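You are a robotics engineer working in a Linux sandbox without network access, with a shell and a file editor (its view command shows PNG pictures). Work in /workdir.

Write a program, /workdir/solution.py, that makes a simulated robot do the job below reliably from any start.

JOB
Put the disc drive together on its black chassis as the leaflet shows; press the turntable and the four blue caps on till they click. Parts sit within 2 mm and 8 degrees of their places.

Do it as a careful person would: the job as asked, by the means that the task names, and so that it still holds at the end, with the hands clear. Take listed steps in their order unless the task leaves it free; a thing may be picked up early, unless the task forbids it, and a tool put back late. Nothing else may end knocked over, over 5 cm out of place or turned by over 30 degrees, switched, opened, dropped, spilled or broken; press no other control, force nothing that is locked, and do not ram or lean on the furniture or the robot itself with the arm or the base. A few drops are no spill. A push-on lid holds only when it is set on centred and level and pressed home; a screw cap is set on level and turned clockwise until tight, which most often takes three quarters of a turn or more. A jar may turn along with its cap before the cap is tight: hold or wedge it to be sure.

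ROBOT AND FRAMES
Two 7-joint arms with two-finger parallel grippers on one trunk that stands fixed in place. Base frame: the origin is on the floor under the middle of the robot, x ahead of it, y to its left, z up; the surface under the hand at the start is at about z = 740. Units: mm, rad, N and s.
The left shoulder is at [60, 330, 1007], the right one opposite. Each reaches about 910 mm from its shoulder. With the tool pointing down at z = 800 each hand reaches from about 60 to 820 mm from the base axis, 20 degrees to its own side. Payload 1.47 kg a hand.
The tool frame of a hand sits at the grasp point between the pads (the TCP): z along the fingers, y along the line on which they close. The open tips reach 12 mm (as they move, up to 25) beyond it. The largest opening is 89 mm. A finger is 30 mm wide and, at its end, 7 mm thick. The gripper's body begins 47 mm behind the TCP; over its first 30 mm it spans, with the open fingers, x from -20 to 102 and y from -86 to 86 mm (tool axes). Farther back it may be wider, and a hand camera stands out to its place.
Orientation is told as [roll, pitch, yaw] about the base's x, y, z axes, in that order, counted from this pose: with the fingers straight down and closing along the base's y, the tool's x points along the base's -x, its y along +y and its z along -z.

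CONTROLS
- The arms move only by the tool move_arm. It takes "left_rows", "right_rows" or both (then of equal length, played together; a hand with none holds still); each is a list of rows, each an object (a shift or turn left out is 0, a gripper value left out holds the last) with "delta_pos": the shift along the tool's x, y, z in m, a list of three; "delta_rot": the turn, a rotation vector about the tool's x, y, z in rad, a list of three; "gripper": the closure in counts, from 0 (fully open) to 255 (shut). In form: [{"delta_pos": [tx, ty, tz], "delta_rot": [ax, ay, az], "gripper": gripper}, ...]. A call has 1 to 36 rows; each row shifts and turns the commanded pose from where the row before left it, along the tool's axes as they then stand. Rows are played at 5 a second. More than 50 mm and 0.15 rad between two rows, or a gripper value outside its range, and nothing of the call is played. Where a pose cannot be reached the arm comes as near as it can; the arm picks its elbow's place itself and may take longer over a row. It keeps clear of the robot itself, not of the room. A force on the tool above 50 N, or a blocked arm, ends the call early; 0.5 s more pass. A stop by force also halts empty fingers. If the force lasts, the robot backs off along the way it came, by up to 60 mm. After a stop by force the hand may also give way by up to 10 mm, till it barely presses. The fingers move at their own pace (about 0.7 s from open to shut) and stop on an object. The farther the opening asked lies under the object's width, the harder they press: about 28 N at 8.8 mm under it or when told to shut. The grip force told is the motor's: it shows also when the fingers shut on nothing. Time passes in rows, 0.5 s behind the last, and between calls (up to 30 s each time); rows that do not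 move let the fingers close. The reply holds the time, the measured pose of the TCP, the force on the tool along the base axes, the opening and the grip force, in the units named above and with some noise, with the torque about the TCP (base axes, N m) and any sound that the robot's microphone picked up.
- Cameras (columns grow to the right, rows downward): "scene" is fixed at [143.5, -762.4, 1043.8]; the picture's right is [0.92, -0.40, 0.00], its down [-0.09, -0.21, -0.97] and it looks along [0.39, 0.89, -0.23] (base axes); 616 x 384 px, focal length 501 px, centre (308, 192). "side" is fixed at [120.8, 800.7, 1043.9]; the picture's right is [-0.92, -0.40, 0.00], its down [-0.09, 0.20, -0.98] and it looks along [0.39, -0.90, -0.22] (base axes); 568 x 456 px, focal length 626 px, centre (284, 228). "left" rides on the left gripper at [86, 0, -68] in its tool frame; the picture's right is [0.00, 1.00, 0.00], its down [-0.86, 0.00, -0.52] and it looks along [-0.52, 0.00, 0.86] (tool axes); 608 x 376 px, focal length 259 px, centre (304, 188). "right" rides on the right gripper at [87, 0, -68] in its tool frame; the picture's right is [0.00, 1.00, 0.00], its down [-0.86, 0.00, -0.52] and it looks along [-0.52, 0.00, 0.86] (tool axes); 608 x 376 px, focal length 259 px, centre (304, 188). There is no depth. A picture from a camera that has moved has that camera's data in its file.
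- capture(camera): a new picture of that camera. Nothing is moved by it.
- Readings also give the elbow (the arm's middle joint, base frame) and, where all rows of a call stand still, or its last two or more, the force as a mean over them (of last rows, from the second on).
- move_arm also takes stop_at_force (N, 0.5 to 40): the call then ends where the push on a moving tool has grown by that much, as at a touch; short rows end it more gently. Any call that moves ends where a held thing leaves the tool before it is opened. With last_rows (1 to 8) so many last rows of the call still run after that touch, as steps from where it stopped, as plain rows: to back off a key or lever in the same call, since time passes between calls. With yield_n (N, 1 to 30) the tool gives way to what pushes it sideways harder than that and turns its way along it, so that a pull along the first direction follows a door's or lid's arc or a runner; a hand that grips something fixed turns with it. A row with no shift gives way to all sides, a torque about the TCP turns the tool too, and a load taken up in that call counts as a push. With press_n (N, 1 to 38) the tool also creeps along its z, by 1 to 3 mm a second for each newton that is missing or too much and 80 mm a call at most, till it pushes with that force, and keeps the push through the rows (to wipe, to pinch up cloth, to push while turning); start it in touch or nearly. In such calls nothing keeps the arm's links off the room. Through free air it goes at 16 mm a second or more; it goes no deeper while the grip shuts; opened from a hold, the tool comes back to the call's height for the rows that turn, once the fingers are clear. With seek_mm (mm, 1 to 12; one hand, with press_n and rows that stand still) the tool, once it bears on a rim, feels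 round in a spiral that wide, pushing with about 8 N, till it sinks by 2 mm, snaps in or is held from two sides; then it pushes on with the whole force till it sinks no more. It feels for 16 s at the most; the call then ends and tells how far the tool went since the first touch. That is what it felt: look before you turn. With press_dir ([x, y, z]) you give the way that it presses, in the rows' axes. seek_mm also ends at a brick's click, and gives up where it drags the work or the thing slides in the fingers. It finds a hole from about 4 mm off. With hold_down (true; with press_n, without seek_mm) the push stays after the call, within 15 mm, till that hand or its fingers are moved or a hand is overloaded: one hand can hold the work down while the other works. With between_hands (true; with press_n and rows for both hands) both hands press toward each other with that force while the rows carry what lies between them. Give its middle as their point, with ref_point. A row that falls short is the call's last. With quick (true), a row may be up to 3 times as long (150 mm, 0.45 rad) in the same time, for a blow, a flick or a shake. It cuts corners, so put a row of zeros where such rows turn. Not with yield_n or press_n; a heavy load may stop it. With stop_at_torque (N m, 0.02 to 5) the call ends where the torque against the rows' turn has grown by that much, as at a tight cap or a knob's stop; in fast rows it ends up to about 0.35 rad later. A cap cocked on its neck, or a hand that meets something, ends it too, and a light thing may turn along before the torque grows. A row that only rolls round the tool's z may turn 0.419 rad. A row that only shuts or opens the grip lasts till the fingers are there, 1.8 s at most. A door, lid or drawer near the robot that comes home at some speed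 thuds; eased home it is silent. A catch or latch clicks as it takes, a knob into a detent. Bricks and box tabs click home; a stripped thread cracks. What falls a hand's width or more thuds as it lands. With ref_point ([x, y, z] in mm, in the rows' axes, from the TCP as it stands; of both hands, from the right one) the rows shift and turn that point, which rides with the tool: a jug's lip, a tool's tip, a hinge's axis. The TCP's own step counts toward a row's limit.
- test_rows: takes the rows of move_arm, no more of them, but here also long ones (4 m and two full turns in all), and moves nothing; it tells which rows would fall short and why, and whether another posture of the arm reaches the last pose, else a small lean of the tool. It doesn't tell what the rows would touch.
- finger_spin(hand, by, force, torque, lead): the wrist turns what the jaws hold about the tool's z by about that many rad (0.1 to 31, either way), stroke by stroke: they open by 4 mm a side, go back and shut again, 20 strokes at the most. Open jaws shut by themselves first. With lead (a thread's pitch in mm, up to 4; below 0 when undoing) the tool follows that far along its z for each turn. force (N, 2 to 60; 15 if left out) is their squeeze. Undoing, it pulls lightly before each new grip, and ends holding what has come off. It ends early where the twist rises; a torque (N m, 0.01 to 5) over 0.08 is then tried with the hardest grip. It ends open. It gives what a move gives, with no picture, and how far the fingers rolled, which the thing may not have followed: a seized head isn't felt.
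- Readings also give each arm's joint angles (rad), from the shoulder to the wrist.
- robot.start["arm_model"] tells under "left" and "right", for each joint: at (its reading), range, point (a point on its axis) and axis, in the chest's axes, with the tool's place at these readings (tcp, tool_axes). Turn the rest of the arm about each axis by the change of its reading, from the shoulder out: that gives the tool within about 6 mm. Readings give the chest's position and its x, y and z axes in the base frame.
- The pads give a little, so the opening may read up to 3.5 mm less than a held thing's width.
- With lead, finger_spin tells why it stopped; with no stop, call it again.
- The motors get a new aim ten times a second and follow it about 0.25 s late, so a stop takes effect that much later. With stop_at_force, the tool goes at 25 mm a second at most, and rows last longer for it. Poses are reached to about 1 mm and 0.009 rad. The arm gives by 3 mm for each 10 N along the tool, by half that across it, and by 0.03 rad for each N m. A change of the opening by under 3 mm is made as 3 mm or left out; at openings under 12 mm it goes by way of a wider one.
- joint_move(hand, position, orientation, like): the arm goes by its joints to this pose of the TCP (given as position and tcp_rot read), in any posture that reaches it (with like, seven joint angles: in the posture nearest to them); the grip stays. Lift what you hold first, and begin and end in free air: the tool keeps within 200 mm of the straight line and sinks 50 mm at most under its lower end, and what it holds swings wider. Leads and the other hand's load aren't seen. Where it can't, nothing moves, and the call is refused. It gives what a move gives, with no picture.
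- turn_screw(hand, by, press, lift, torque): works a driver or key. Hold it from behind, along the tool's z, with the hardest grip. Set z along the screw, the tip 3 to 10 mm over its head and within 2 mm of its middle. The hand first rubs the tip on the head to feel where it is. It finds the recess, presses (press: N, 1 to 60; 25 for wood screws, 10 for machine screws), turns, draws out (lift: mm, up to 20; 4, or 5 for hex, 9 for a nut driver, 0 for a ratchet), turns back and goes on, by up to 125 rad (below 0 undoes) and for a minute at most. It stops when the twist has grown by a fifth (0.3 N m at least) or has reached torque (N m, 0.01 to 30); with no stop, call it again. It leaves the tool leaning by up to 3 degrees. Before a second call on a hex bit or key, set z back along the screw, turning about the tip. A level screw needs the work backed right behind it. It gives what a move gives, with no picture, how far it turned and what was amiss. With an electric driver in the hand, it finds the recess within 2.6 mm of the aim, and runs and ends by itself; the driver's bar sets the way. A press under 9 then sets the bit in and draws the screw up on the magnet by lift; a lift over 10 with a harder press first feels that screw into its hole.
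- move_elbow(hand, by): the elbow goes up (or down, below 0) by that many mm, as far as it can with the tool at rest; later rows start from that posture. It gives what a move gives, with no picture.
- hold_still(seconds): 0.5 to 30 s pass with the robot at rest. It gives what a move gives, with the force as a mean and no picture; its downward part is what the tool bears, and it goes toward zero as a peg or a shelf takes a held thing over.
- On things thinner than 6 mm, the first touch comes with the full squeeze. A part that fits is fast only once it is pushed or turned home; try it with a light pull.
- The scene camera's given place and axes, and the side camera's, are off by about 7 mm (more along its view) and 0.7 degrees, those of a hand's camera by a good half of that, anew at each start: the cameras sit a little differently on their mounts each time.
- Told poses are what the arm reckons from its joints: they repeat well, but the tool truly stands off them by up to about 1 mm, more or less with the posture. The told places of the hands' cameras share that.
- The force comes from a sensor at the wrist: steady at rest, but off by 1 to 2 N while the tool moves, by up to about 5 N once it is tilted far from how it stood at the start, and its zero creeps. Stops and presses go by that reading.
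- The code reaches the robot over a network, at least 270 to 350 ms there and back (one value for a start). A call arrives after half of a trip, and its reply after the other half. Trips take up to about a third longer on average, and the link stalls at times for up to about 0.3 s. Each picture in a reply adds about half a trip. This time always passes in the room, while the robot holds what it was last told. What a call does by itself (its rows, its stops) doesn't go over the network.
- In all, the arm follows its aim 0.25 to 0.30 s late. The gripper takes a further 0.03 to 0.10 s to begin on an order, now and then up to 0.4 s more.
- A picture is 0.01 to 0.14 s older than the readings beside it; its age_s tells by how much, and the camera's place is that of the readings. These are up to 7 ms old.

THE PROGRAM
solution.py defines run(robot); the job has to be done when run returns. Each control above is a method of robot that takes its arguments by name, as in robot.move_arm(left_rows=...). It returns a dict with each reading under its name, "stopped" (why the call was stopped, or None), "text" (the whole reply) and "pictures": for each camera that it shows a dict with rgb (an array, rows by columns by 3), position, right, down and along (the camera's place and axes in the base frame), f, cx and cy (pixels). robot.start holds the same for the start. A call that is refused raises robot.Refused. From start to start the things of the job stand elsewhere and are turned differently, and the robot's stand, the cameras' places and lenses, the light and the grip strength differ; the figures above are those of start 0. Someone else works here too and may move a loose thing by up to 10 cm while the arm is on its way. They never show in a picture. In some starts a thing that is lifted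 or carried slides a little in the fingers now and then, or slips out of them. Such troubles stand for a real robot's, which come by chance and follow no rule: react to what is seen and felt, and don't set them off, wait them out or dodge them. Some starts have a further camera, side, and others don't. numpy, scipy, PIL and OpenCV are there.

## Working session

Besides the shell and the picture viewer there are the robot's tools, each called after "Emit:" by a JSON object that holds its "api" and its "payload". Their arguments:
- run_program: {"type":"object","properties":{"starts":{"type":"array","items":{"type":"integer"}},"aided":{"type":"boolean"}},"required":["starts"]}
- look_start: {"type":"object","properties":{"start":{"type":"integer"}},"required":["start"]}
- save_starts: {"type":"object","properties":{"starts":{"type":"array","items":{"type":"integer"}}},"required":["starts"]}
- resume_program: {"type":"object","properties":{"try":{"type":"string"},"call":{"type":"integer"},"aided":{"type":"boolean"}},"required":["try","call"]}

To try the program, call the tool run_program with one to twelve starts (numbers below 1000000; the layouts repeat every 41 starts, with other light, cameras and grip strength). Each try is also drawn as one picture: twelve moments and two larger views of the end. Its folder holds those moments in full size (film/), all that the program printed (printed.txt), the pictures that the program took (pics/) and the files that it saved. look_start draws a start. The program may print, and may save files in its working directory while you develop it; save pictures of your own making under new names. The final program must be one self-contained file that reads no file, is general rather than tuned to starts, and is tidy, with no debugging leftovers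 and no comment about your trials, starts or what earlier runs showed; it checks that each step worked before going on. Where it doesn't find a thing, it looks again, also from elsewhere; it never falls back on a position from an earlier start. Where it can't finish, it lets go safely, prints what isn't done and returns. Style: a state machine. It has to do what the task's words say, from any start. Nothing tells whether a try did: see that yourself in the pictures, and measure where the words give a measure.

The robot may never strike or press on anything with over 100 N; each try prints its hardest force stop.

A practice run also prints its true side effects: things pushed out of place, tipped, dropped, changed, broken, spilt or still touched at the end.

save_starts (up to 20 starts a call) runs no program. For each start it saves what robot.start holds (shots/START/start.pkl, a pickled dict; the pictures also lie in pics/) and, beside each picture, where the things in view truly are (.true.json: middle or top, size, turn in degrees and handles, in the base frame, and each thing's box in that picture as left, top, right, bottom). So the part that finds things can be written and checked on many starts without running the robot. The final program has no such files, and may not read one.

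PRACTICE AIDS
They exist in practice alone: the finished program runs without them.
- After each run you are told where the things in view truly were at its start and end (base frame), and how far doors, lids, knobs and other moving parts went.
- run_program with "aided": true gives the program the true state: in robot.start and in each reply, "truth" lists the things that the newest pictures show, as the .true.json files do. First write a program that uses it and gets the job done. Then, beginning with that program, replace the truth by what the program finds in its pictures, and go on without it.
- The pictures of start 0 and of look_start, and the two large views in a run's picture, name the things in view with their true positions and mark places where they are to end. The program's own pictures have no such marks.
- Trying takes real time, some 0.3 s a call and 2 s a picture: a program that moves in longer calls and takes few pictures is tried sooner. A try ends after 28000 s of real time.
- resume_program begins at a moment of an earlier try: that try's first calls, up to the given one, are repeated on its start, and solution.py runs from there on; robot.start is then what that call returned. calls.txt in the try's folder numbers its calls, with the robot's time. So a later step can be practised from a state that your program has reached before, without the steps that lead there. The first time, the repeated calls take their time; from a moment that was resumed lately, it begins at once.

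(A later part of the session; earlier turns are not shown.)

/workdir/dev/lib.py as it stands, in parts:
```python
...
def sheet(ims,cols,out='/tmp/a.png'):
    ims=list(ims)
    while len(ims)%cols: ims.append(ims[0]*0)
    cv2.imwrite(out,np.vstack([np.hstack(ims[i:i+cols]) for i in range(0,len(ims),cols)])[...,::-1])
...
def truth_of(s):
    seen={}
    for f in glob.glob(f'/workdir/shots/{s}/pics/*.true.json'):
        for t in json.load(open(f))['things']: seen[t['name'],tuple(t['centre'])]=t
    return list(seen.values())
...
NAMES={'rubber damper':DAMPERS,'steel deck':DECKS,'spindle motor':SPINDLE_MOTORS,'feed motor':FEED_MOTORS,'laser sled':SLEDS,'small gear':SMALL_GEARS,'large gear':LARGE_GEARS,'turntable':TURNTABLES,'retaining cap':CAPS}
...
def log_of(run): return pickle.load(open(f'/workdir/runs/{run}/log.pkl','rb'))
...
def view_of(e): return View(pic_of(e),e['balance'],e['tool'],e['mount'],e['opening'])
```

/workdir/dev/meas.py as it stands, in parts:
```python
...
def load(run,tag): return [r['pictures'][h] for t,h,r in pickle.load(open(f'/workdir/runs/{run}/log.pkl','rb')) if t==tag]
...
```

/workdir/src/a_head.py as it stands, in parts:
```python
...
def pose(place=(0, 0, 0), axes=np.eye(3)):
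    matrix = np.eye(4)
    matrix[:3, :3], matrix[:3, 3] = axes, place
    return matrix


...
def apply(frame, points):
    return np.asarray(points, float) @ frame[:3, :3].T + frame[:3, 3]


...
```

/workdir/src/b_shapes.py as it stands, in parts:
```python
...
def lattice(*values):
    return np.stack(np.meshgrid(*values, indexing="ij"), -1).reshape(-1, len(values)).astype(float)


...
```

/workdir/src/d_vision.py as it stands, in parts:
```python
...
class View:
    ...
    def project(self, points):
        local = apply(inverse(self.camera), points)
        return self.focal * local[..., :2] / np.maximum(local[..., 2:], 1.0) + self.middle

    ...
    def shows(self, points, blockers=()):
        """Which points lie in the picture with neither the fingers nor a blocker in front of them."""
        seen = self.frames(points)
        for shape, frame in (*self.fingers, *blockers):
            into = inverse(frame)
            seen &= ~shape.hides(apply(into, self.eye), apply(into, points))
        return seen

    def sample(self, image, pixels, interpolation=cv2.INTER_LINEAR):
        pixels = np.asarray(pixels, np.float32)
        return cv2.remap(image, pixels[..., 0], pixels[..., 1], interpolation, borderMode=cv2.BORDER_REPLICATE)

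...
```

```bash
cd /workdir; f(){ grep -vE '^(left_|right_|chest|right j|left j|stopped in|    cannot)' runs/009_start$1/printed.txt | sed -E 's/stopped in row [0-9]+ \([a-z ]+\): the force on the tool changed.*/FS/; s/ +/ /g; s/\{.stop_at_force.: ([0-9]+)\}/f\1/' | grep -vE '^(examine|pick|insert| mv . t[0-9]+ f6)'; }; f 46 | cut -c1-150
```

```text
set_up[] t38 #6 
survey[] t91 #18 
 z748.77 ex [-0.29 -0.3 0.09] e0.63 p0.83
plan[damper] t101 #21 left cost 1.1 w15 lean -0 held [12. 0. 27.97] goal 0
 hand d [-0.35 -0.1 -0. 0. -0.02 0. ] e0.30 p0.80 true-est [ 0.38 -0.18 0.11] 0
 hand d [-0.04 -0. 0.01 -0. 0.22 0. ] e0.37 p0.78 true-est [ 0.53 0.34 -0.54] 0
 base [ 0.12 0.65 -0.06 -0.09 -0.09 -0.05] 747.8 e0.54
 over [ -0.34 -0.14 -25.02]
 mv l t126 f5 miss [-0.38 -0.32 3.42] F [0.1 0.1 0.1] w 14.8 FS
 height [-0.05 0.5 -0.42] planned 0 mouth 23 (0, 0)
 true [([572.0, -5.0, 758.0], 0)] [571.41 -4.93 757.75]
 z748.57 ex [-0.41 -0.21 0.09] e0.65 p0.85
plan[damper] t140 #28 left cost 1.1 w15 lean -0 held [12. 0. 27.97] goal 0
 hand d [-0.44 -0.36 -0. -0. 0.09 -0. ] e0.36 p0.83 true-est [0.83 0.53 0.12] 0
 hand d [-0.01 0. 0.01 -0. 0.22 -0. ] e0.35 p0.80 true-est [ 0.17 0.39 -0.45] 0
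 base [ 0.06 0.17 -0.04 -0.05 -0.12 -0.06] 747.82 e0.48
 over [ -0.32 -0.11 -24.95]
 mv l t163 f5 miss [0.08 0.04 2.95] F [-0.1 0. 0.6] w 14.8 FS
 height [0.09 0.03 0.05] planned 0 mouth 23 (0, 0)
 true [([572.0, 105.0, 758.0], 0)] [571.54 104.58 757.83]
STUCK
survey[damper] t236 #46 
 z740.60 ex [-0.63 -0.23 0.13] e0.60 p0.75
plan[damper] t246 #49 left cost 1.5 w15 lean -0 held [ 4. 0. 27.97] goal 0
 hand d [-0.78 -0.29 -0.01 0. 0.18 -0. ] e0.33 p0.68 true-est [ 1.21 -0.01 0.13] 1
 hand d [-0.03 -0. 0.01 0. 0.16 0. ] e0.28 p0.63 true-est [ 0.76 -0.54 -0.36] 0
 base [ 0.9 -0.01 0.09 -0.03 -0.07 -0.12] 747.95 e0.52
 over [ -0.16 0.13 -24.75]
 mv l t273 f5 miss [ 0.08 -0.09 3.05] F [-0.1 0. 0.2] w 14.0 FS
 height [-0.09 0.08 -0.05] planned 0 mouth 23 (0, 0)
 true [([490.0, 105.0, 758.0], 0)] [490.44 104.59 758.07]
 z748.09 ex [-0.61 -0.28 0.02] e0.65 p0.93
plan[damper] t293 #56 right cost 1.1 w15 lean -0 held [-12. 0. 27.97] goal 0
 hand d [-0.06 -0.02 0.01 0. 0.06 -0. ] e0.19 p0.16 true-est [1.07 0.11 0.04] 1
 hand d [ 0.16 -0. 0.02 0. 0.31 -0. ] e0.24 p0.53 true-est [ 0.99 0.31 -0.07] 1
 base [ 0.61 0.17 -0.02 -0.05 0.04 -0.06] 747.85 e0.57
 over [ -0.16 -0.27 -24.76]
 mv r t314 f5 miss [ 0.5 -0.04 23.76] F [0. 0.4 0.5] w 12.5 FS
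 height [ 0.04 0.19 -20.77] planned 0 mouth 23 (0, 0)
 hand d [-0.02 -0. 0.01 0. 0.2 -0. ] e0.23 p0.46 true-est [ 0.93 0.13 -0.21] 1
 base [ 0.13 0.22 -0.02 -0.04 0.05 0.01] 747.82 e0.54
 over [ -0.26 0.06 -25.36]
 mv r t322 f5 miss [ 0.07 -0.24 23.96] F [0.7 0.6 0.4] w 14.0 FS
 height [ -0.42 0.03 -20.95] planned 0 mouth 23 (0, 0)
 hand d [ 0.02 0. 0.01 -0. 0.08 0. ] e0.30 p0.73 true-est [ 0.7 -0.33 0.58] 1
 base [ 0.02 0.04 0.02 -0.01 0.02 -0.03] 747.84 e0.56
 over [ -0.51 -0.37 -24.71]
 mv r t328 f5 miss [-0.49 0.03 25.62] F [ 0.3 -0.3 0.2] w 14.3 FS
 height [ 0.51 -0.58 -22.62] planned 0 mouth 23 (1.2, 0)
 hand d [-0.01 -0. 0.01 -0.01 0.1 0. ] e0.30 p0.76 true-est [ 1.26 -0.22 -0.24] 1
 base [ 0.1 0.07 -0.1 -0.04 -0.02 -0.03] 747.74 e0.56
 over [ -0.34 -0.68 -25.1 ]
 mv r t338 f5 miss [-0.11 -0.42 3.11] F [ 0.3 -0.2 0.4] w 14.3 FS
 height [-1.57 0.22 -0.07] planned 0 mouth 23 (-1.2, 0)
 true [([489.0, -5.0, 758.0], 0)] [490.12 -4.88 757.97]
 z753.99 ex [-0.39 -0.89 -0.04] e0.63 p0.91
plan[deck] t356 #66 left cost 0.2 w4 lean -0 held [ 0. 45. 30.75] goal 0
 hand d [-0.17 -0.01 -0.05 -0.15 -0.05 0.13] e0.60 p0.94 true-est [ 0.72 -0.09 -0.11] 4
 hand d [ 0.02 0.01 -0.05 0.12 0.06 -0.03] e0.57 p0.77 true-est [-0.02 -0.42 0.21] 1
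 base [-0.01 -0.18 0.08 -0.03 0.03 -0.21] 747.94 e0.59
 over [ 0.03 -0.37 -12.79]
 mv l t384 f5 miss [-0.17 -0.13 2.99] F [-0.6 0.5 0.2] w 3.9 FS
 height [0.13 0.17 0.01] planned 0 mouth 11 (0, 0)
 true [([531.0, 49.0, 774.0], 0)] [530.45 49.28 773.94]
 z747.56 ex [-0.65 -0.24 0.43] e0.62 p-0.30
plan[spindle motor] t403 #73 right cost 1.3 w24 lean -0 held [ 0. 0. 33.94] goal 0
 hand d [-0.39 -0.52 0. -0.02 0.04 0. ] e0.63 p-0.40 true-est [ 0.54 1.06 -0.86] 0
 hand d [-0.01 0.01 0.04 0.02 0.4 -0.01] e0.58 p-0.81 true-est [ 0.43 0.18 -0.49] 1
 base [ 0.5 0.04 0.27 -0.11 -0.03 -0.02] 764.33 e0.57
 over [ 0.06 -0.22 -7.75]
 mv r t426 f5 miss [0.56 0.08 2.95] F [0. 0.2 0.5] w 23.7 FS
 height [-0.07 0.57 0.05] planned 0 mouth 6 (0, 0)
 true [([535.0, 83.0, 778.0], 0)] [534.64 82.12 778.06]
 z747.65 ex [-0.5 -0.42 0.47] e0.52 p0.70
plan[feed motor] t439 #80 right cost 0.2 w16 lean -0 held [-4. 0. 32.98] goal 0
 hand d [-0.85 0.96 -0. 0.03 0.51 -0. ] e0.33 p0.58 true-est [ 1.24 -0.74 -0.53] 0
 hand d [-0.04 0.01 0.03 0. 0.4 -0. ] e0.45 p0.50 true-est [ 0.75 -0. 0.26] 1
 base [ 0.11 -0.21 0.25 -0.04 -0.1 0.01] 764.32 e0.60
 over [-0.01 0.19 -8.4 ]
 mv r t460 f5 miss [0.32 0.15 2.6 ] F [-0.5 -0.6 3.7] w 15.1 
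 height [0.16 0.32 0.4 ] planned 0 mouth 6 (0, 0)
 true [([500.0, 78.0, 775.0], 0)] [499.4 76.48 775.51]
 z748.68 ex [-0.41 -0.06 0.69] e0.61 p0.80
plan[sled] t479 #87 left cost 0.9 w36 lean -0 held [ 0. 0. 30.82] goal 0
 hand d [-0.32 -0.06 0.01 0.01 -0.35 -0.09] e0.63 p0.86 true-est [ 0.07 -0.23 -0.12] 0
 hand d [ 0.03 -0.02 0.01 -0.01 0.06 -0.07] e0.55 p0.80 true-est [-0.12 -0.54 0.66] 0
 base [-0.17 -0.21 0.25 -0.02 0.03 0.01] 764.31 e0.67
 over [ 0.15 -0.21 -7.97]
 mv l t501 f5 miss [ 0.77 -0.13 1.77] F [-1.2 0.6 3.6] w 35.9 
 height [ 0.13 -0.77 1.23] planned 0 mouth 6 (0, 0)
 true [([534.0, 26.0, 776.0], 0)] [533.77 26.85 777.49]
 z747.86 ex [-1.2 0.16 0.47] e0.47 p0.75
plan[small gear] t519 #94 right cost 2.0 w12 lean -0 held [ 7. -0. 30.89] goal 0
 hand d [-0.15 -0.2 -0. -0. 0.21 0. ] e0.27 p0.88 true-est [ 0.23 0.74 -0.45] 0
 hand d [ 0.01 0.01 0.01 -0. 0.08 -0. ] e0.42 p0.85 true-est [-0.25 0.1 0.45] 0
 base [ 0.79 -0.18 0.23 -0.11 -0.11 -0.06] 764.29 e0.66
 over [ 0.35 0.15 -13.36]
 mv r t542 f5 miss [0.03 0.57 2.86] F [0.4 0.5 1. ] w 11.7 FS
 height [0.57 0.03 0.14] planned 0 mouth 11 (0, 0)
 true [([498.0, 60.0, 779.0], 0)] [497.69 59.52 780.05]
 z748.47 ex [-0.27 -0.38 0.6 ] e0.52 p0.35
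plan[large gear] t561 #101 left cost 2.2 w12 lean -0 held [-12. 0. 30.89] goal 0
 hand d [-0.32 -0.49 -0.01 0.01 -0.16 0. ] e0.45 p-0.94 true-est [ 0.11 0.4 -0.27] 1
 hand d [-0.08 -0. 0.01 0.01 -0.11 -0. ] e0.48 p-0.91 true-est [ 0.29 -0.34 0.57] 0
 base [ 0.74 0.08 0.31 0.02 -0.16 -0.08] 764.37 e0.69
 over [ -0.2 0.23 -13.08]
 mv l t583 f5 miss [ 0.31 -0.06 2.88] F [-0.1 0.2 0.4] w 12.0 FS
 height [-0.18 -0.26 0.11] planned 0 mouth 11 (0, 0)
 true [([502.0, 37.0, 779.0], 0)] [501.51 37.24 780.05]
 z747.43 ex [-1.14 0.34 -0.07] e0.63 p0.86
plan[turntable] t601 #108 right cost 1.5 w15 lean -0 held [ 0. 0. 32.22] goal 0
 hand d [-0.58 -0.17 -0.02 0. -0.13 0. ] e0.45 p0.78 true-est [ 0.16 1.3 -0.36] 0
 hand d [ 0.09 0. 0.01 0. -0.1 -0. ] e0.41 p0.28 true-est [-0.25 -0.05 -0.37] 0
 base [-0.36 0. -0. 0. -0. -0. ] 765.73 e0.43
 over [-0.42 -1.42 -9.63]
 mv r t623 f5 miss [ 0.28 -0.27 4.04] F [0.1 0.7 1.1] w 14.3 FS
 height [-0.39 -0. -1.05] planned 0 mouth 8 (0, 0)
 mv r t626 f15 miss [ 0.2 0.1 19.9] F [0.1 1.1 1.3] w 14.3 FS
 pressed [ 0.48 -0.17 0.94] clock: 625.9
 mv r t630 f25 miss [ 0.6 0.3 19.8] F [-1.3 1.6 2.7] w 14.3 FS
 pressed [1.08 0.13 0.74] clock: 630.0
 mv r t635 f38 miss [ 0.1 1.1 18.9] F [-2.9 -3.7 29.3] w 14.3 
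 pressed [ 1.18 1.23 -0.36] clock: 634.7
 mv r t639 {} miss [ 0.1 -2.4 -27.3] F [0.3 0.5 0.3] w 20.8 
 true [([536.0, 83.0, 790.0], 0)] [534.75 82.65 788.58]
 z747.44 ex [-0.98 0.48 0.44] e0.63 p0.89
plan[cap] t650 #115 right cost 0.1 w14 lean -0 held [ 0. 0. 26.95] goal 0
 hand d [-0.41 -0.23 0.01 -0.01 0.41 0. ] e0.34 p0.53 true-est [-0.41 0.88 -0.63] 1
 hand d [ 0.23 -0. 0.03 0. -0.03 -0. ] e0.26 p-0.09 true-est [-1.04 0. -0.36] 1
 base [ 0.07 0.8 -0.2 -0. -0. -0.12] 747.66 e0.55
 over [ 0.01 -0.13 -11.48]
 mv r t671 f5 miss [0.26 0.45 4.28] F [0.5 0.6 1.3] w 13.5 FS
 height [ 0.13 0.5 -1.28] planned 0 mouth 9.5 (0, 0)
 mv r t674 f15 miss [ 0.3 0.1 19.9] F [0. 0.3 1.9] w 13.5 FS
 pressed [0.56 0.55 1.18] clock: 673.8
 mv r t678 f25 miss [ 0.3 -0.1 16.4] F [0. 0. 2.] w 13.5 FS
 pressed [ 0.86 0.45 -2.42] clock: 678.0
heard: snap
 mv r t683 f38 miss [ 1.2 1. 19.9] F [-6. -8.6 32.8] w 13.5 
 pressed [ 2.06 1.45 -2.52] clock: 682.7
 mv r t687 {} miss [ -1.6 -1.4 -20.6] F [0.3 0.5 0.5] w 19.5 
 true [([574.0, -4.0, 772.0], 0)] [571.34 -4.86 771.46]
 z748.19 ex [-1.02 0.5 0.52] e0.56 p0.83
plan[cap] t697 #122 right cost 0.4 w14 lean -0 held [ 0. 0. 28.45] goal 0
 hand d [-0.44 -0.59 0. 0.01 -0.11 -0. ] e0.28 p0.58 true-est [-0.44 -0.1 -0.51] 2
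 hand d [-0.18 0.02 0.02 -0. 0.31 0. ] e0.34 p-0.13 true-est [ 0.16 0.57 -0.24] 2
 base [ 2.5 1.34 0.03 -0.08 -0.03 -0.19] 747.9 e0.45
 over [ 0.37 0.17 -12.15]
 mv r t720 f5 miss [1.04 0.45 4.65] F [0.5 0.6 1.4] w 14.0 FS
 height [-0.89 0.71 -1.64] planned 0 mouth 9.5 (0, 0)
 mv r t723 f15 miss [ 0.4 0.4 19.8] F [0.4 0.2 2.1] w 13.5 FS
 pressed [1.44 0.85 1.45] clock: 723.2
 mv r t728 f25 miss [ 1.4 -0.3 15.6] F [-0.6 0.4 2.3] w 13.5 FS
 pressed [ 2.84 0.55 -2.95] clock: 728.0
heard: snap
 mv r t733 f38 miss [ 2.2 1.5 19.5] F [-10.5 -7.2 28.5] w 13.5 
 pressed [ 5.04 2.05 -3.45] clock: 732.7
 mv r t737 {} miss [ -2.1 -1. -20.2] F [0.5 1. 0.4] w 19.5 
 true [([578.0, 109.0, 772.0], 0)] [574.14 105.66 771.81]
 z748.12 ex [-0.71 -0.53 0.52] e0.61 p0.85
plan[cap] t747 #129 right cost 0.5 w14 lean -0 held [ 0. 0. 28.45] goal 0
 hand d [-0.56 0.15 -0.02 0. 0.55 0. ] e0.25 p-0.30 true-est [ 0.57 0.38 -0.48] 0
 hand d [-0.22 0. -0.01 -0. 0.16 0. ] e0.31 p0.15 true-est [0.94 0.02 0.32] 1
 base [ 5.34 3.77 -0.17 -0.1 0.01 -0.72] 747.69 e0.46
 over [ -0.12 0.23 -12.34]
 mv r t768 f5 miss [0.58 0.1 5.04] F [0.6 0.3 1.4] w 13.5 FS
 height [-0.22 0.56 -2.03] planned 0 mouth 9.5 (0, 0)
 mv r t771 f15 miss [-0.2 -0.2 18.7] F [ 0.2 0.1 -0.3] w 13.5 FS
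 pressed [ 0.38 -0.1 0.74] clock: 770.9
heard: snap
 mv r t775 f25 miss [ 0.6 1.1 16.9] F [-0.1 -0.5 1. ] w 13.5 FS
 pressed [ 0.98 1. -2.36] clock: 775.1
 mv r t780 f38 miss [ 1.2 0.8 19.4] F [-9.5 -8. 32.1] w 13.5 
 pressed [ 2.18 1.8 -2.96] clock: 779.8
 mv r t784 {} miss [ -1.7 -2.2 -20.4] F [ 0.4 0.2 -0.1] w 19.5 
 true [([497.0, 111.0, 772.0], 0)] [495.52 108.81 771.8 ]
 z747.75 ex [-0.78 0.3 0.46] e0.64 p0.89
plan[cap] t795 #136 right cost 0.4 w14 lean -0 held [ 0. 0. 28.45] goal 0
 hand d [-0.26 0.13 0.02 -0. -0.02 -0. ] e0.32 p0.69 true-est [-0.25 0.45 -0.58] 0
 hand d [-0.48 0.01 0.01 0. 0.55 -0. ] e0.36 p0.02 true-est [ 0.53 0.52 -0.09] 0
 base [ 3.91 5.49 -0.29 0.04 0.07 -0.73] 747.58 e0.33
 over [ -0.01 -0.32 -11.9 ]
 mv r t815 f5 miss [ 0.06 0.52 12.9 ] F [0.4 0. 0.8] w 14.0 FS
 height [ 0.4 0.18 -9.9 ] planned 0 mouth 9.5 (0, 0)
 hand d [-0.16 -0.01 0.01 -0. 0.52 -0. ] e0.37 p0.02 true-est [0.28 0.53 0.2 ] 0
 base [ 2.6 -0.08 0.3 -0. -0.07 0. ] 747.87 e0.51
 over [ -1. 0.05 -12.03]
 mv r t823 f5 miss [0.39 0.05 4.95] F [ 0. -0.1 1.1] w 14.0 FS
 height [-0.08 0.39 -1.95] planned 0 mouth 9.5 (0, 0)
 mv r t825 f15 miss [ 0.1 0.2 20. ] F [0. 0. 1.9] w 14.0 FS
 pressed [0.49 0.25 1.95] clock: 825.0
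 mv r t829 f25 miss [ 0.2 0.7 14.8] F [0.3 0.2 0.9] w 13.5 FS
 pressed [ 0.69 0.95 -3.25] clock: 829.0
heard: snap
 mv r t833 f38 miss [ 0.5 -0.1 19.9] F [-2.3 -1.8 4.2] w 13.5 FS
 pressed [ 1.19 0.85 -3.35] clock: 833.4
 true [([497.0, 1.0, 772.0], 0)] [495.21 0.41 771.87]
real 1310 cpu 32
```

```bash
cd /workdir; python -c "
import pickle
S=pickle.load(open('shots/0/start.pkl','rb')); print([k for k in S]); print(S['arm_model'])"; cat runs/009_start46/calls.txt | sed -n '100,104p'
```

```text
['stopped', 'text', 'clock', 'left_position', 'left_tcp_rot', 'left_wrist_force', 'left_torque', 'left_grip_width', 'left_grip_force', 'left_joint angles', 'left_elbow', 'right_position', 'right_tcp_rot', 'right_wrist_force', 'right_torque', 'right_grip_width', 'right_grip_force', 'right_joint angles', 'right_elbow', 'chest position', 'chest axes', 'pictures', 'arm_model']
{'left': {'at': [0.48066, -0.08604, 0.04538, 1.95075, 0.00297, 1.27618, -2.61607], 'range': [[-3.05433, 3.05433], [-2.02458, 2.05949], [-3.05433, 3.05433], [-0.05236, 3.15905], [-3.05433, 3.05433], [-1.65806, 3.10669], [-3.05433, 3.05433]], 'point': [[60.0, 330.0, 0.0], [60.0, 330.0, 0.0], [37.7, 341.7, 291.9], [82.9, 315.4, 296.4], [385.9, 139.7, 271.4], [385.9, 139.7, 271.4], [451.8, 101.6, 174.4]], 'axis': [[0.0, 0.0, -1.0], [0.4624, 0.8867, 0.0], [0.0763, -0.0398, -0.9963], [0.502, 0.8649, 0.0039], [-0.8284, 0.4795, 0.2897], [0.5012, 0.8653, 0.001], [-0.0012, -0.0005, 1.0]], 'slides': [False, False, False, False, False, False, False], 'tcp': [451.9, 101.7, 24.6], 'tool_axes': [[-1.0, -0.0005, -0.0012], [-0.0005, 1.0, 0.0005], [0.0012, 0.0005, -1.0]]}, 'right': {'at': [1.32401, -0.69604, -0.75538, 2.16665, -0.45588, 1.52629, -2.4213], 'range': [[-3.05433, 3.05433], [-2.02458, 2.05949], [-3.05433, 3.05433],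 [-0.05236, 3.15905], [-3.05433, 3.05433], [-1.65806, 3.10669], [-3.05433, 3.05433]], 'point': [[60.0, -330.0, 0.0], [60.0, -330.0, 0.0], [14.1, -512.2, 224.8], [56.2, -492.5, 249.3], [338.2, -290.5, 303.7], [338.2, -290.5, 303.7], [395.4, -240.4, 206.7]], 'axis': [[0.0, 0.0, 1.0], [-0.9697, 0.2442, 0.0], [-0.1566, -0.6218, 0.7674], [-0.5774, 0.688, 0.4396], [0.7511, 0.6587, -0.0444], [-0.6594, 0.7518, -0.0002], [0.0002, -0.0001, -1.0]], 'slides': [False, False, False, False, False, False, False], 'tcp': [395.4, -240.4, 56.9], 'tool_axes': [[-1.0, 0.0003, -0.0002], [0.0003, 1.0, -0.0001], [0.0002, -0.0001, -1.0]]}}
100 148.2 s move_arm
101 150.1 s move_arm
102 150.4 s capture
103 152.2 s move_arm
104 152.6 s test_rows
```

```bash
cd /workdir; cat > dev/tr.sh <<'E'
grep -vE '^(left_|right_|chest|right j|left j|stopped in|    cannot)' $1 | sed -E 's/stopped in row [0-9]+ \([a-z ]+\): the force on the tool changed.*/FS/; s/ +/ /g; s/\{.stop_at_force.: ([0-9]+)\}/f\1/' | grep -vE '^(examine|pick|insert| mv . t[0-9]+ f6)' | cut -c1-170
E
for s in 45 54; do echo == $s; sh dev/tr.sh runs/009_start$s/printed.txt | grep -E 'plan|height|press|heard|f15|f25|f38|STUCK|true \[' | cut -c1-130; done; grep -n -A24 'f38\|: 38}' runs/009_start46/printed.txt | head -30
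```

```text
== 45
plan[damper] t100 #21 left cost 1.0 w15 lean -0 held [12. 0. 27.97] goal 0
 height [-0.08 0.22 -0.75] planned 0 mouth 23 (0, 0)
 true [([572.0, -5.0, 758.0], 0)] [571.38 -5.45 757.99]
plan[damper] t137 #28 left cost 1.1 w15 lean -0 held [12. -0. 27.97] goal 0
 height [-0.09 0.18 0.03] planned 0 mouth 23 (0, 0)
 true [([572.0, 104.0, 758.0], 0)] [571.76 102.99 758.22]
plan[damper] t173 #35 left cost 1.1 w15 lean -0 held [-12. 0. 27.97] goal 0
 height [ -0.02 -0.01 -22.59] planned 0 mouth 23 (0, 0)
 height [ -0.43 -0.44 -20.32] planned 0 mouth 23 (0, 0)
 height [ 0.93 -0.53 -22.75] planned 0 mouth 23 (1.2, 0)
 height [-1.38 0.28 0.3 ] planned 0 mouth 23 (-1.2, 0)
 true [([490.0, 105.0, 758.0], 0)] [490.61 103.83 758.67]
plan[damper] t230 #45 left cost 1.1 w15 lean -0 held [-12. 0. 27.97] goal 0
 height [ -0.86 -0.03 -20.7 ] planned 0 mouth 23 (0, 0)
 height [ -0.67 -0.31 -20.57] planned 0 mouth 23 (0, 0)
 height [ 0.9 0.08 -22.71] planned 0 mouth 23 (1.2, 0)
 height [-0.95 -0.31 0.33] planned 0 mouth 23 (-1.2, 0)
 true [([490.0, -5.0, 758.0], 0)] [490.62 -6.23 758.62]
plan[deck] t298 #58 left cost 0.2 w4 lean -0 held [ 0. 45. 30.75] goal 0
 height [ 0.22 -0.04 -0.85] planned 0 mouth 11 (0, 0)
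 true [([531.0, 49.0, 774.0], 0)] [531.31 49.06 773.87]
plan[spindle motor] t340 #65 left cost 1.3 w24 lean -0 held [ 0. 0. 33.94] goal 0
 height [-1.25 -0.49 -3.1 ] planned 0 mouth 6 (0, 0)
 height [-1. -0.35 -3.94] planned 0 mouth 6 (0, 0)
 height [ 1.93 0.06 -4.73] planned 0 mouth 6 (1.2, 0)
 height [-1.32 -0.13 0.67] planned 0 mouth 6 (-1.2, 0)
 true [([535.0, 82.0, 778.0], 0)] [535.7 81.06 778.8 ]
plan[feed motor] t400 #75 right cost 0.2 w16 lean -0 held [-4. 0. 32.98] goal 0
 height [-0.03 0.04 -3.25] planned 0 mouth 6 (0, 0)
 height [-0.07 0.25 0.1 ] planned 0 mouth 6 (0, 0)
 true [([501.0, 77.0, 775.0], 0)] [500.6 76.76 775.48]
plan[sled] t445 #83 right cost 1.0 w36 lean -10 held [-1.39 0. 30.7 ] goal 0
 height [ 0.2 -0.03 1.2 ] planned 0 mouth 6 (0, 0)
 true [([536.0, 28.0, 776.0], 0)] [535.6 27.14 777.56]
plan[small gear] t487 #90 left cost 2.0 w12 lean -0 held [-7. 0. 30.89] goal 0
 height [-0.41 -0.57 0.71] planned 0 mouth 11 (0, 0)
 true [([499.0, 59.0, 779.0], 0)] [498.8 59.15 780.11]
plan[large gear] t521 #97 left cost 2.2 w12 lean -0 held [-12. 0. 30.89] goal 0
 height [-0.32 -0.27 0.91] planned 0 mouth 11 (0, 0)
 true [([503.0, 36.0, 779.0], 0)] [502.84 36.47 780.31]
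plan[turntable] t561 #104 right cost 1.5 w15 lean -0 held [ 0. 0. 32.22] goal 0
 height [ 0.48 0.25 -6.61] planned 0 mouth 8 (0, 0)
 height [-0.45 0.21 -0.09] planned 0 mouth 8 (0, 0)
 mv r t592 f15 miss [ 0.57 0.23 23. ] F [ 0.4 -0.5 2.2] w 14.7 FS
 pressed [ 0.57 0.23 -0. ] clock: 591.8
 mv r t596 f25 miss [ 0.7 0.1 17.3] F [ 0.2 -0.9 2.4] w 14.7 FS
 pressed [ 1.27 0.33 -2.7 ] clock: 596.2
heard: snap
 mv r t601 f38 miss [ 0.9 1.3 19.1] F [-5.7 -8.5 31.8] w 14.7 
 pressed [ 2.17 1.63 -3.6 ] clock: 600.9
 true [([536.0, 85.0, 788.0], 0)] [534.75 83.4 789.42]
STUCK
plan[cap] t674 #124 right cost 0.8 w14 lean -0 held [ 7. 0. 28.45] goal 0
 height [ 0.39 0.06 -1.72] planned 0 mouth 9.5 (0, 0)
 mv r t702 f15 miss [ 0.2 -0.1 19.8] F [ 0.3 -0.9 1.5] w 14.0 FS
 pressed [0.36 0.25 1.52] clock: 701.6
 mv r t706 f25 miss [ 0.5 1.5 14.8] F [-3.8 -4.5 24.4] w 13.6 
 pressed [ 0.86 1.75 -3.68] clock: 706.2
heard: snap
 mv r t710 f38 miss [ 1.2 1. 20.1] F [-2.7 -3.1 5.2] w 13.6 stopped in row 15 (right hand): the force on the tool passed its limit
 pressed [ 2.06 2.75 -3.58] clock: 710.0
 true [([573.0, -2.0, 772.0], 0)] [573.15 -4.59 771.96]
plan[cap] t725 #131 right cost 1.4 w14 lean -0 held [12. 0. 29.95] goal 0
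STUCK
plan[cap] t809 #148 right cost 1.4 w14 lean -0 held [12. 0. 29.95] goal 0
STUCK
plan[cap] t892 #165 right cost 1.1 w14 lean -0 held [ 4. 0. 29.95] goal 0
STUCK
plan[cap] t976 #182 right cost 1.1 w14 lean -0 held [ 4. 0. 29.95] goal 0
STUCK
plan[cap] t1059 #199 right cost 1.1 w14 lean -0 held [ 4. 0. 29.95] goal 0
STUCK
== 54
plan[damper] t106 #21 left cost 1.1 w15 lean -0 held [12. 0. 27.97] goal 0
 height [ -0.02 -0.48 -19.92] planned 0 mouth 23 (0, 0)
 true [([622.0, 45.0, 758.0], 0)] [621.51 45.13 758.09]
plan[damper] t146 #28 left cost 1.1 w15 lean -0 held [12. 0. 27.97] goal 0
 height [ 0.31 -0.06 -0.34] planned 0 mouth 23 (0, 0)
 true [([622.0, 155.0, 758.0], 0)] [621.66 154.42 758.19]
plan[damper] t192 #35 right cost 1.3 w15 lean -0 held [12. 0. 27.97] goal 0
 height [-0.47 0.51 -0.22] planned 0 mouth 23 (0, 0)
 true [([541.0, 155.0, 758.0], 0)] [540.71 154.27 758.04]
plan[damper] t235 #42 left cost 1.0 w15 lean -0 held [12. 0. 27.97] goal 0
 height [ -0.34 -0.01 -20.28] planned 0 mouth 23 (0, 0)
 height [-0.5 0.57 -0.06] planned 0 mouth 23 (0, 0)
 true [([540.0, 46.0, 758.0], 0)] [540.71 45.18 758.22]
plan[deck] t281 #50 left cost 0.2 w4 lean -0 held [ 0. 45. 30.75] goal 0
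 height [-0.11 -0.55 0.34] planned 0 mouth 11 (0, 0)
 true [([581.0, 100.0, 774.0], 0)] [581.16 99.92 774.1 ]
plan[spindle motor] t325 #57 left cost 1.6 w24 lean -0 held [ 7. 0. 33.94] goal 0
 height [ 0.19 -0.71 -2.77] planned 0 mouth 6 (0, 0)
 true [([586.0, 134.0, 778.0], 0)] [585.67 133.16 778.03]
plan[feed motor] t369 #64 right cost 0.2 w16 lean -0 held [-4. 0. 32.98] goal 0
 height [ 0.17 -0.17 0.36] planned 0 mouth 6 (0, 0)
 true [([551.0, 128.0, 775.0], 0)] [551.56 127.17 775.53]
plan[sled] t412 #71 left cost 1.0 w36 lean -10 held [-1.39 0. 30.7 ] goal 0
 height [-0.48 0.48 1.23] planned 0 mouth 6 (0, 0)
 true [([586.0, 78.0, 776.0], 0)] [585.67 77.86 777.52]
plan[small gear] t461 #78 right cost 2.0 w12 lean -0 held [ 7. 0. 30.89] goal 0
 height [-0.27 0.3 0.84] planned 0 mouth 11 (0, 0)
 true [([549.0, 111.0, 779.0], 0)] [549.03 110.34 780.17]
plan[large gear] t500 #85 right cost 2.2 w12 lean -0 held [12. -0. 30.89] goal 0
 height [-0.33 -0.14 0.66] planned 0 mouth 11 (0, 0)
 true [([553.0, 88.0, 779.0], 0)] [553.06 88.15 780.23]
plan[turntable] t538 #92 left cost 1.5 w15 lean -0 held [ 0. 0. 32.22] goal 0
 height [ 0.25 -0.24 -0.52] planned 0 mouth 8 (0, 0)
 mv l t569 f15 miss [ 0.57 -0.7 22.82] F [0.8 1.1 2.2] w 14.7 FS
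 pressed [ 0.57 -0.7 -0.18] clock: 568.9
 mv l t573 f25 miss [-0.2 1.2 17.9] F [0.9 1. 2.4] w 14.7 FS
 pressed [ 0.37 0.5 -2.28] clock: 572.8
heard: snap
 mv l t578 f38 miss [ 2.1 -1. 19.3] F [-10.8 6.6 34.9] w 14.7 
 pressed [ 2.47 -0.5 -2.98] clock: 577.7
 true [([588.0, 133.0, 788.0], 0)] [586.04 133.57 788.61]
plan[cap] t592 #99 left cost 0.4 w14 lean -0 held [ 0. 0. 28.45] goal 0
 height [-0.33 -0.84 -1.61] planned 0 mouth 9.5 (0, 0)
 mv l t617 f15 miss [ 0.1 -0.3 18.7] F [ 0. 0.8 -0.3] w 14.1 FS
 pressed [ 1.01 -0.41 0.31] clock: 616.7
heard: snap
 mv l t621 f25 miss [ 1.2 -0.6 16.7] F [0.5 0.9 1. ] w 13.4 FS
 pressed [ 2.21 -1.01 -2.99] clock: 621.0
 mv l t626 f38 miss [ 1. -0.7 19.7] F [-10.1 7.6 29.6] w 13.4 
 pressed [ 3.21 -1.71 -3.29] clock: 625.7
 true [([626.0, 42.0, 772.0], 0)] [623.63 44.7 772.03]
plan[cap] t640 #106 left cost 0.4 w14 lean -0 held [ 0. 0. 28.45] goal 0
 height [ 0.04 -0.71 -1.6 ] planned 0 mouth 9.5 (0, 0)
 mv l t664 f15 miss [ 0.7 0.1 20. ] F [0.8 1. 1.7] w 13.4 FS
 pressed [ 1.39 -0.12 1.6 ] clock: 664.3
 mv l t669 f25 miss [ 0.9 -0.8 14.8] F [-1.9 1.4 3.8] w 13.4 FS
 pressed [ 2.29 -0.92 -3.6 ] clock: 668.8
 mv l t674 f38 miss [ 3.1 -0.6 19.5] F [-12.9 6.2 34.2] w 13.4 
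 pressed [ 5.39 -1.52 -4.1 ] clock: 673.6
 true [([631.0, 151.0, 774.0], 0)] [625.6 152.53 771.99]
plan[cap] t688 #113 left cost 0.9 w14 lean -0 held [10. 0. 28.45] goal 0
 height [ 0.74 0. -9.64] planned 0 mouth 9.5 (0, 0)
 height [ 0.23 -0.19 -1.6 ] planned 0 mouth 9.5 (0, 0)
 mv l t721 f15 miss [ 0.3 -0.1 19.6] F [1.1 0.9 0.4] w 13.4 FS
 pressed [ 0.59 -0.05 1.2 ] clock: 721.3
 mv l t725 f25 miss [ 1.5 -0.6 16.1] F [0.4 1.3 2.4] w 13.4 FS
 pressed [ 2.09 -0.65 -2.7 ] clock: 725.4
 mv l t730 f38 miss [ 0.8 0. 19.7] F [-0.6 1.7 4.3] w 13.4 FS
 pressed [ 2.89 -0.65 -3. ] clock: 729.7
 true [([551.0, 153.0, 774.0], 0)] [549.15 153.28 771.98]
plan[cap] t749 #121 right cost 0.6 w14 lean -0 held [ 4. 0. 28.45] goal 0
 height [ 0.95 0.22 -9.56] planned 0 mouth 9.5 (0, 0)
 height [ 0.52 0.32 -1.35] planned 0 mouth 9.5 (0, 0)
 mv r t783 f15 miss [ 0.3 0.4 19.9] F [ 0.3 -0.2 0.2] w 14.1 FS
 pressed [0.89 0.22 1.25] clock: 783.0
 mv r t788 f25 miss [ 1.8 0.7 15.1] F [-0.2 -0.9 0.4] w 13.4 FS
 pressed [ 2.69 0.92 -3.65] clock: 787.7
heard: snap
 mv r t792 f38 miss [ 1.3 1. 19.7] F [-1.9 -1.5 2. ] w 13.4 FS
 pressed [ 3.99 1.92 -3.95] clock: 792.2
 true [([551.0, 45.0, 772.0], 0)] [548.94 43.06 772.2 ]
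209:    mv r t635 {'stop_at_force': 38} miss [ 0.1  1.1 18.9] F [-2.9 -3.7 29.3] w 14.3  
210-  pressed [ 1.18  1.23 -0.36] clock: 634.7
211-left_position: [400.2, 469.5, 1011.1]
212-left_tcp_rot: [0.004, -0.001, 1.899]
213-left_wrist_force: [-0.1, 0.1, 0.2]
214-left_mean force: [-0.14, 0.1, 0.01]
215-left_torque: [0.03, -0.03, 0.01]
216-left_grip_width: 17.9
217-left_grip_force: 0.0
218-left_joint angles: [1.002, -0.901, -0.995, 2.22, -0.717, 1.539, -0.974]
219-left_elbow: [-16.8, 532.1, 1211.1]
220-right_position: [535.6, 84.5, 814.9]
221-right_tcp_rot: [0.005, 0.011, -0.794]
222-right_wrist_force: [-2.9, -3.7, 29.3]
223-right_mean force: [-3.09, -3.97, 29.3]
224-right_torque: [-0.27, 0.16, -0.01]
225-right_grip_width: 14.3
226-right_grip_force: 18.3
227-right_joint angles: [3.06, -1.45, -1.566, 1.388, -1.445, 1.588, -1.04]
228-right_elbow: [354.0, -302.0, 1043.0]
229-right joints allow a turn about the tool's z of: [4.014, -1.92]
230-chest position: [-0.7, -0.3, 1007.0]
231-chest axes: [[1.0, 0.0, 0.0006], [0.0, 1.0, 0.0002], [-0.0006, -0.0002, 1.0]]
232-    mv r t639 {} miss [  0.1  -2.4 -27.3] F [0.3 0.5 0.3] w 20.8  
233-  true [([536.0, 83.0, 790.0], 0)] [534.75  82.65 788.58]
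--
291:    mv r t683 {'stop_at_force': 38} miss [ 1.2  1.  19.9] F [-6.  -8.6 32.8] w 13.5  
292-  pressed [ 2.06  1.45 -2.52] clock: 682.7
293-left_position: [400.0, 469.7, 1011.3]
294-left_tcp_rot: [0.002, -0.001, 1.899]
```

```bash
cd /workdir
cd dev; cat > /tmp/t.py <<'E'
exec(open('/workdir/dev/lib.py').read())
from collections import defaultdict
D=defaultdict(list)
for s in range(41):
    for t in truth_of(s):
        if t['name'] in NAMES and t.get('tilt',0)>1: D[t['name']].append((s,t['tilt']))
for k,v in D.items(): print(k,v)
ims=[]
for run in ('009_start45','009_start46','009_start54','009_start56','008_start7','008_start23'):
    L=log_of(run); V=[view_of(e) for e in L[6:18]]; b=L[6]['chassis']@pose((0,-40,0))
    g=lattice(np.arange(-470,470,1.5),np.arange(260,-240,-1.5),[3]); P=apply(b,g); sh=(len(np.arange(-470,470,1.5)),-1)
    A=[]
    for v in V:
        c=v.sample(v.rgb,v.project(P).reshape(*sh,2)); c[~v.shows(P).reshape(sh)]=np.nan; A.append(c)
    A=np.array(A); n=np.isfinite(A[...,0]).sum(0); m=np.nan_to_num(np.nanmedian(A,0)); m[n==1]*=.7
    ims.append(m.clip(0,255).astype('u1').transpose(1,0,2))
sheet(ims,2)
E
rm -f /tmp/a.png; python /tmp/t.py 2>&1 | grep -v -i warn
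```

```text
  A=np.array(A); n=np.isfinite(A[...,0]).sum(0); m=np.nan_to_num(np.nanmedian(A,0)); m[n==1]*=.7
turntable [(0, 28), (9, 18), (10, 33), (19, 18), (21, 32), (27, 6), (31, 18), (36, 34), (38, 22)]
steel deck [(1, 6), (2, 7), (3, 4), (4, 6), (5, 4), (8, 6), (9, 6), (10, 4), (11, 5), (13, 4), (14, 7), (16, 4), (19, 7), (20, 6), (22, 6), (24, 6), (25, 4), (26, 4), (28, 6), (30, 5), (32, 4), (33, 6), (35, 6), (36, 5), (38, 5), (39, 4)]
rubber damper [(2, 90), (6, 90), (17, 90), (18, 90)]
laser sled [(2, 14), (11, 14), (16, 14), (21, 13), (22, 14), (28, 22), (30, 23), (34, 13), (39, 14), (40, 30)]
retaining cap [(2, 90), (3, 87), (16, 87), (19, 87), (21, 87), (21, 87), (27, 87), (35, 87)]
feed motor [(8, 92), (9, 92), (12, 92), (27, 92), (39, 92), (40, 92)]
spindle motor [(10, 90), (14, 26), (21, 90), (25, 26), (31, 25), (33, 24), (34, 31), (38, 27)]
large gear [(11, 38), (18, 30), (21, 33), (33, 37)]
small gear [(30, 40)]
```

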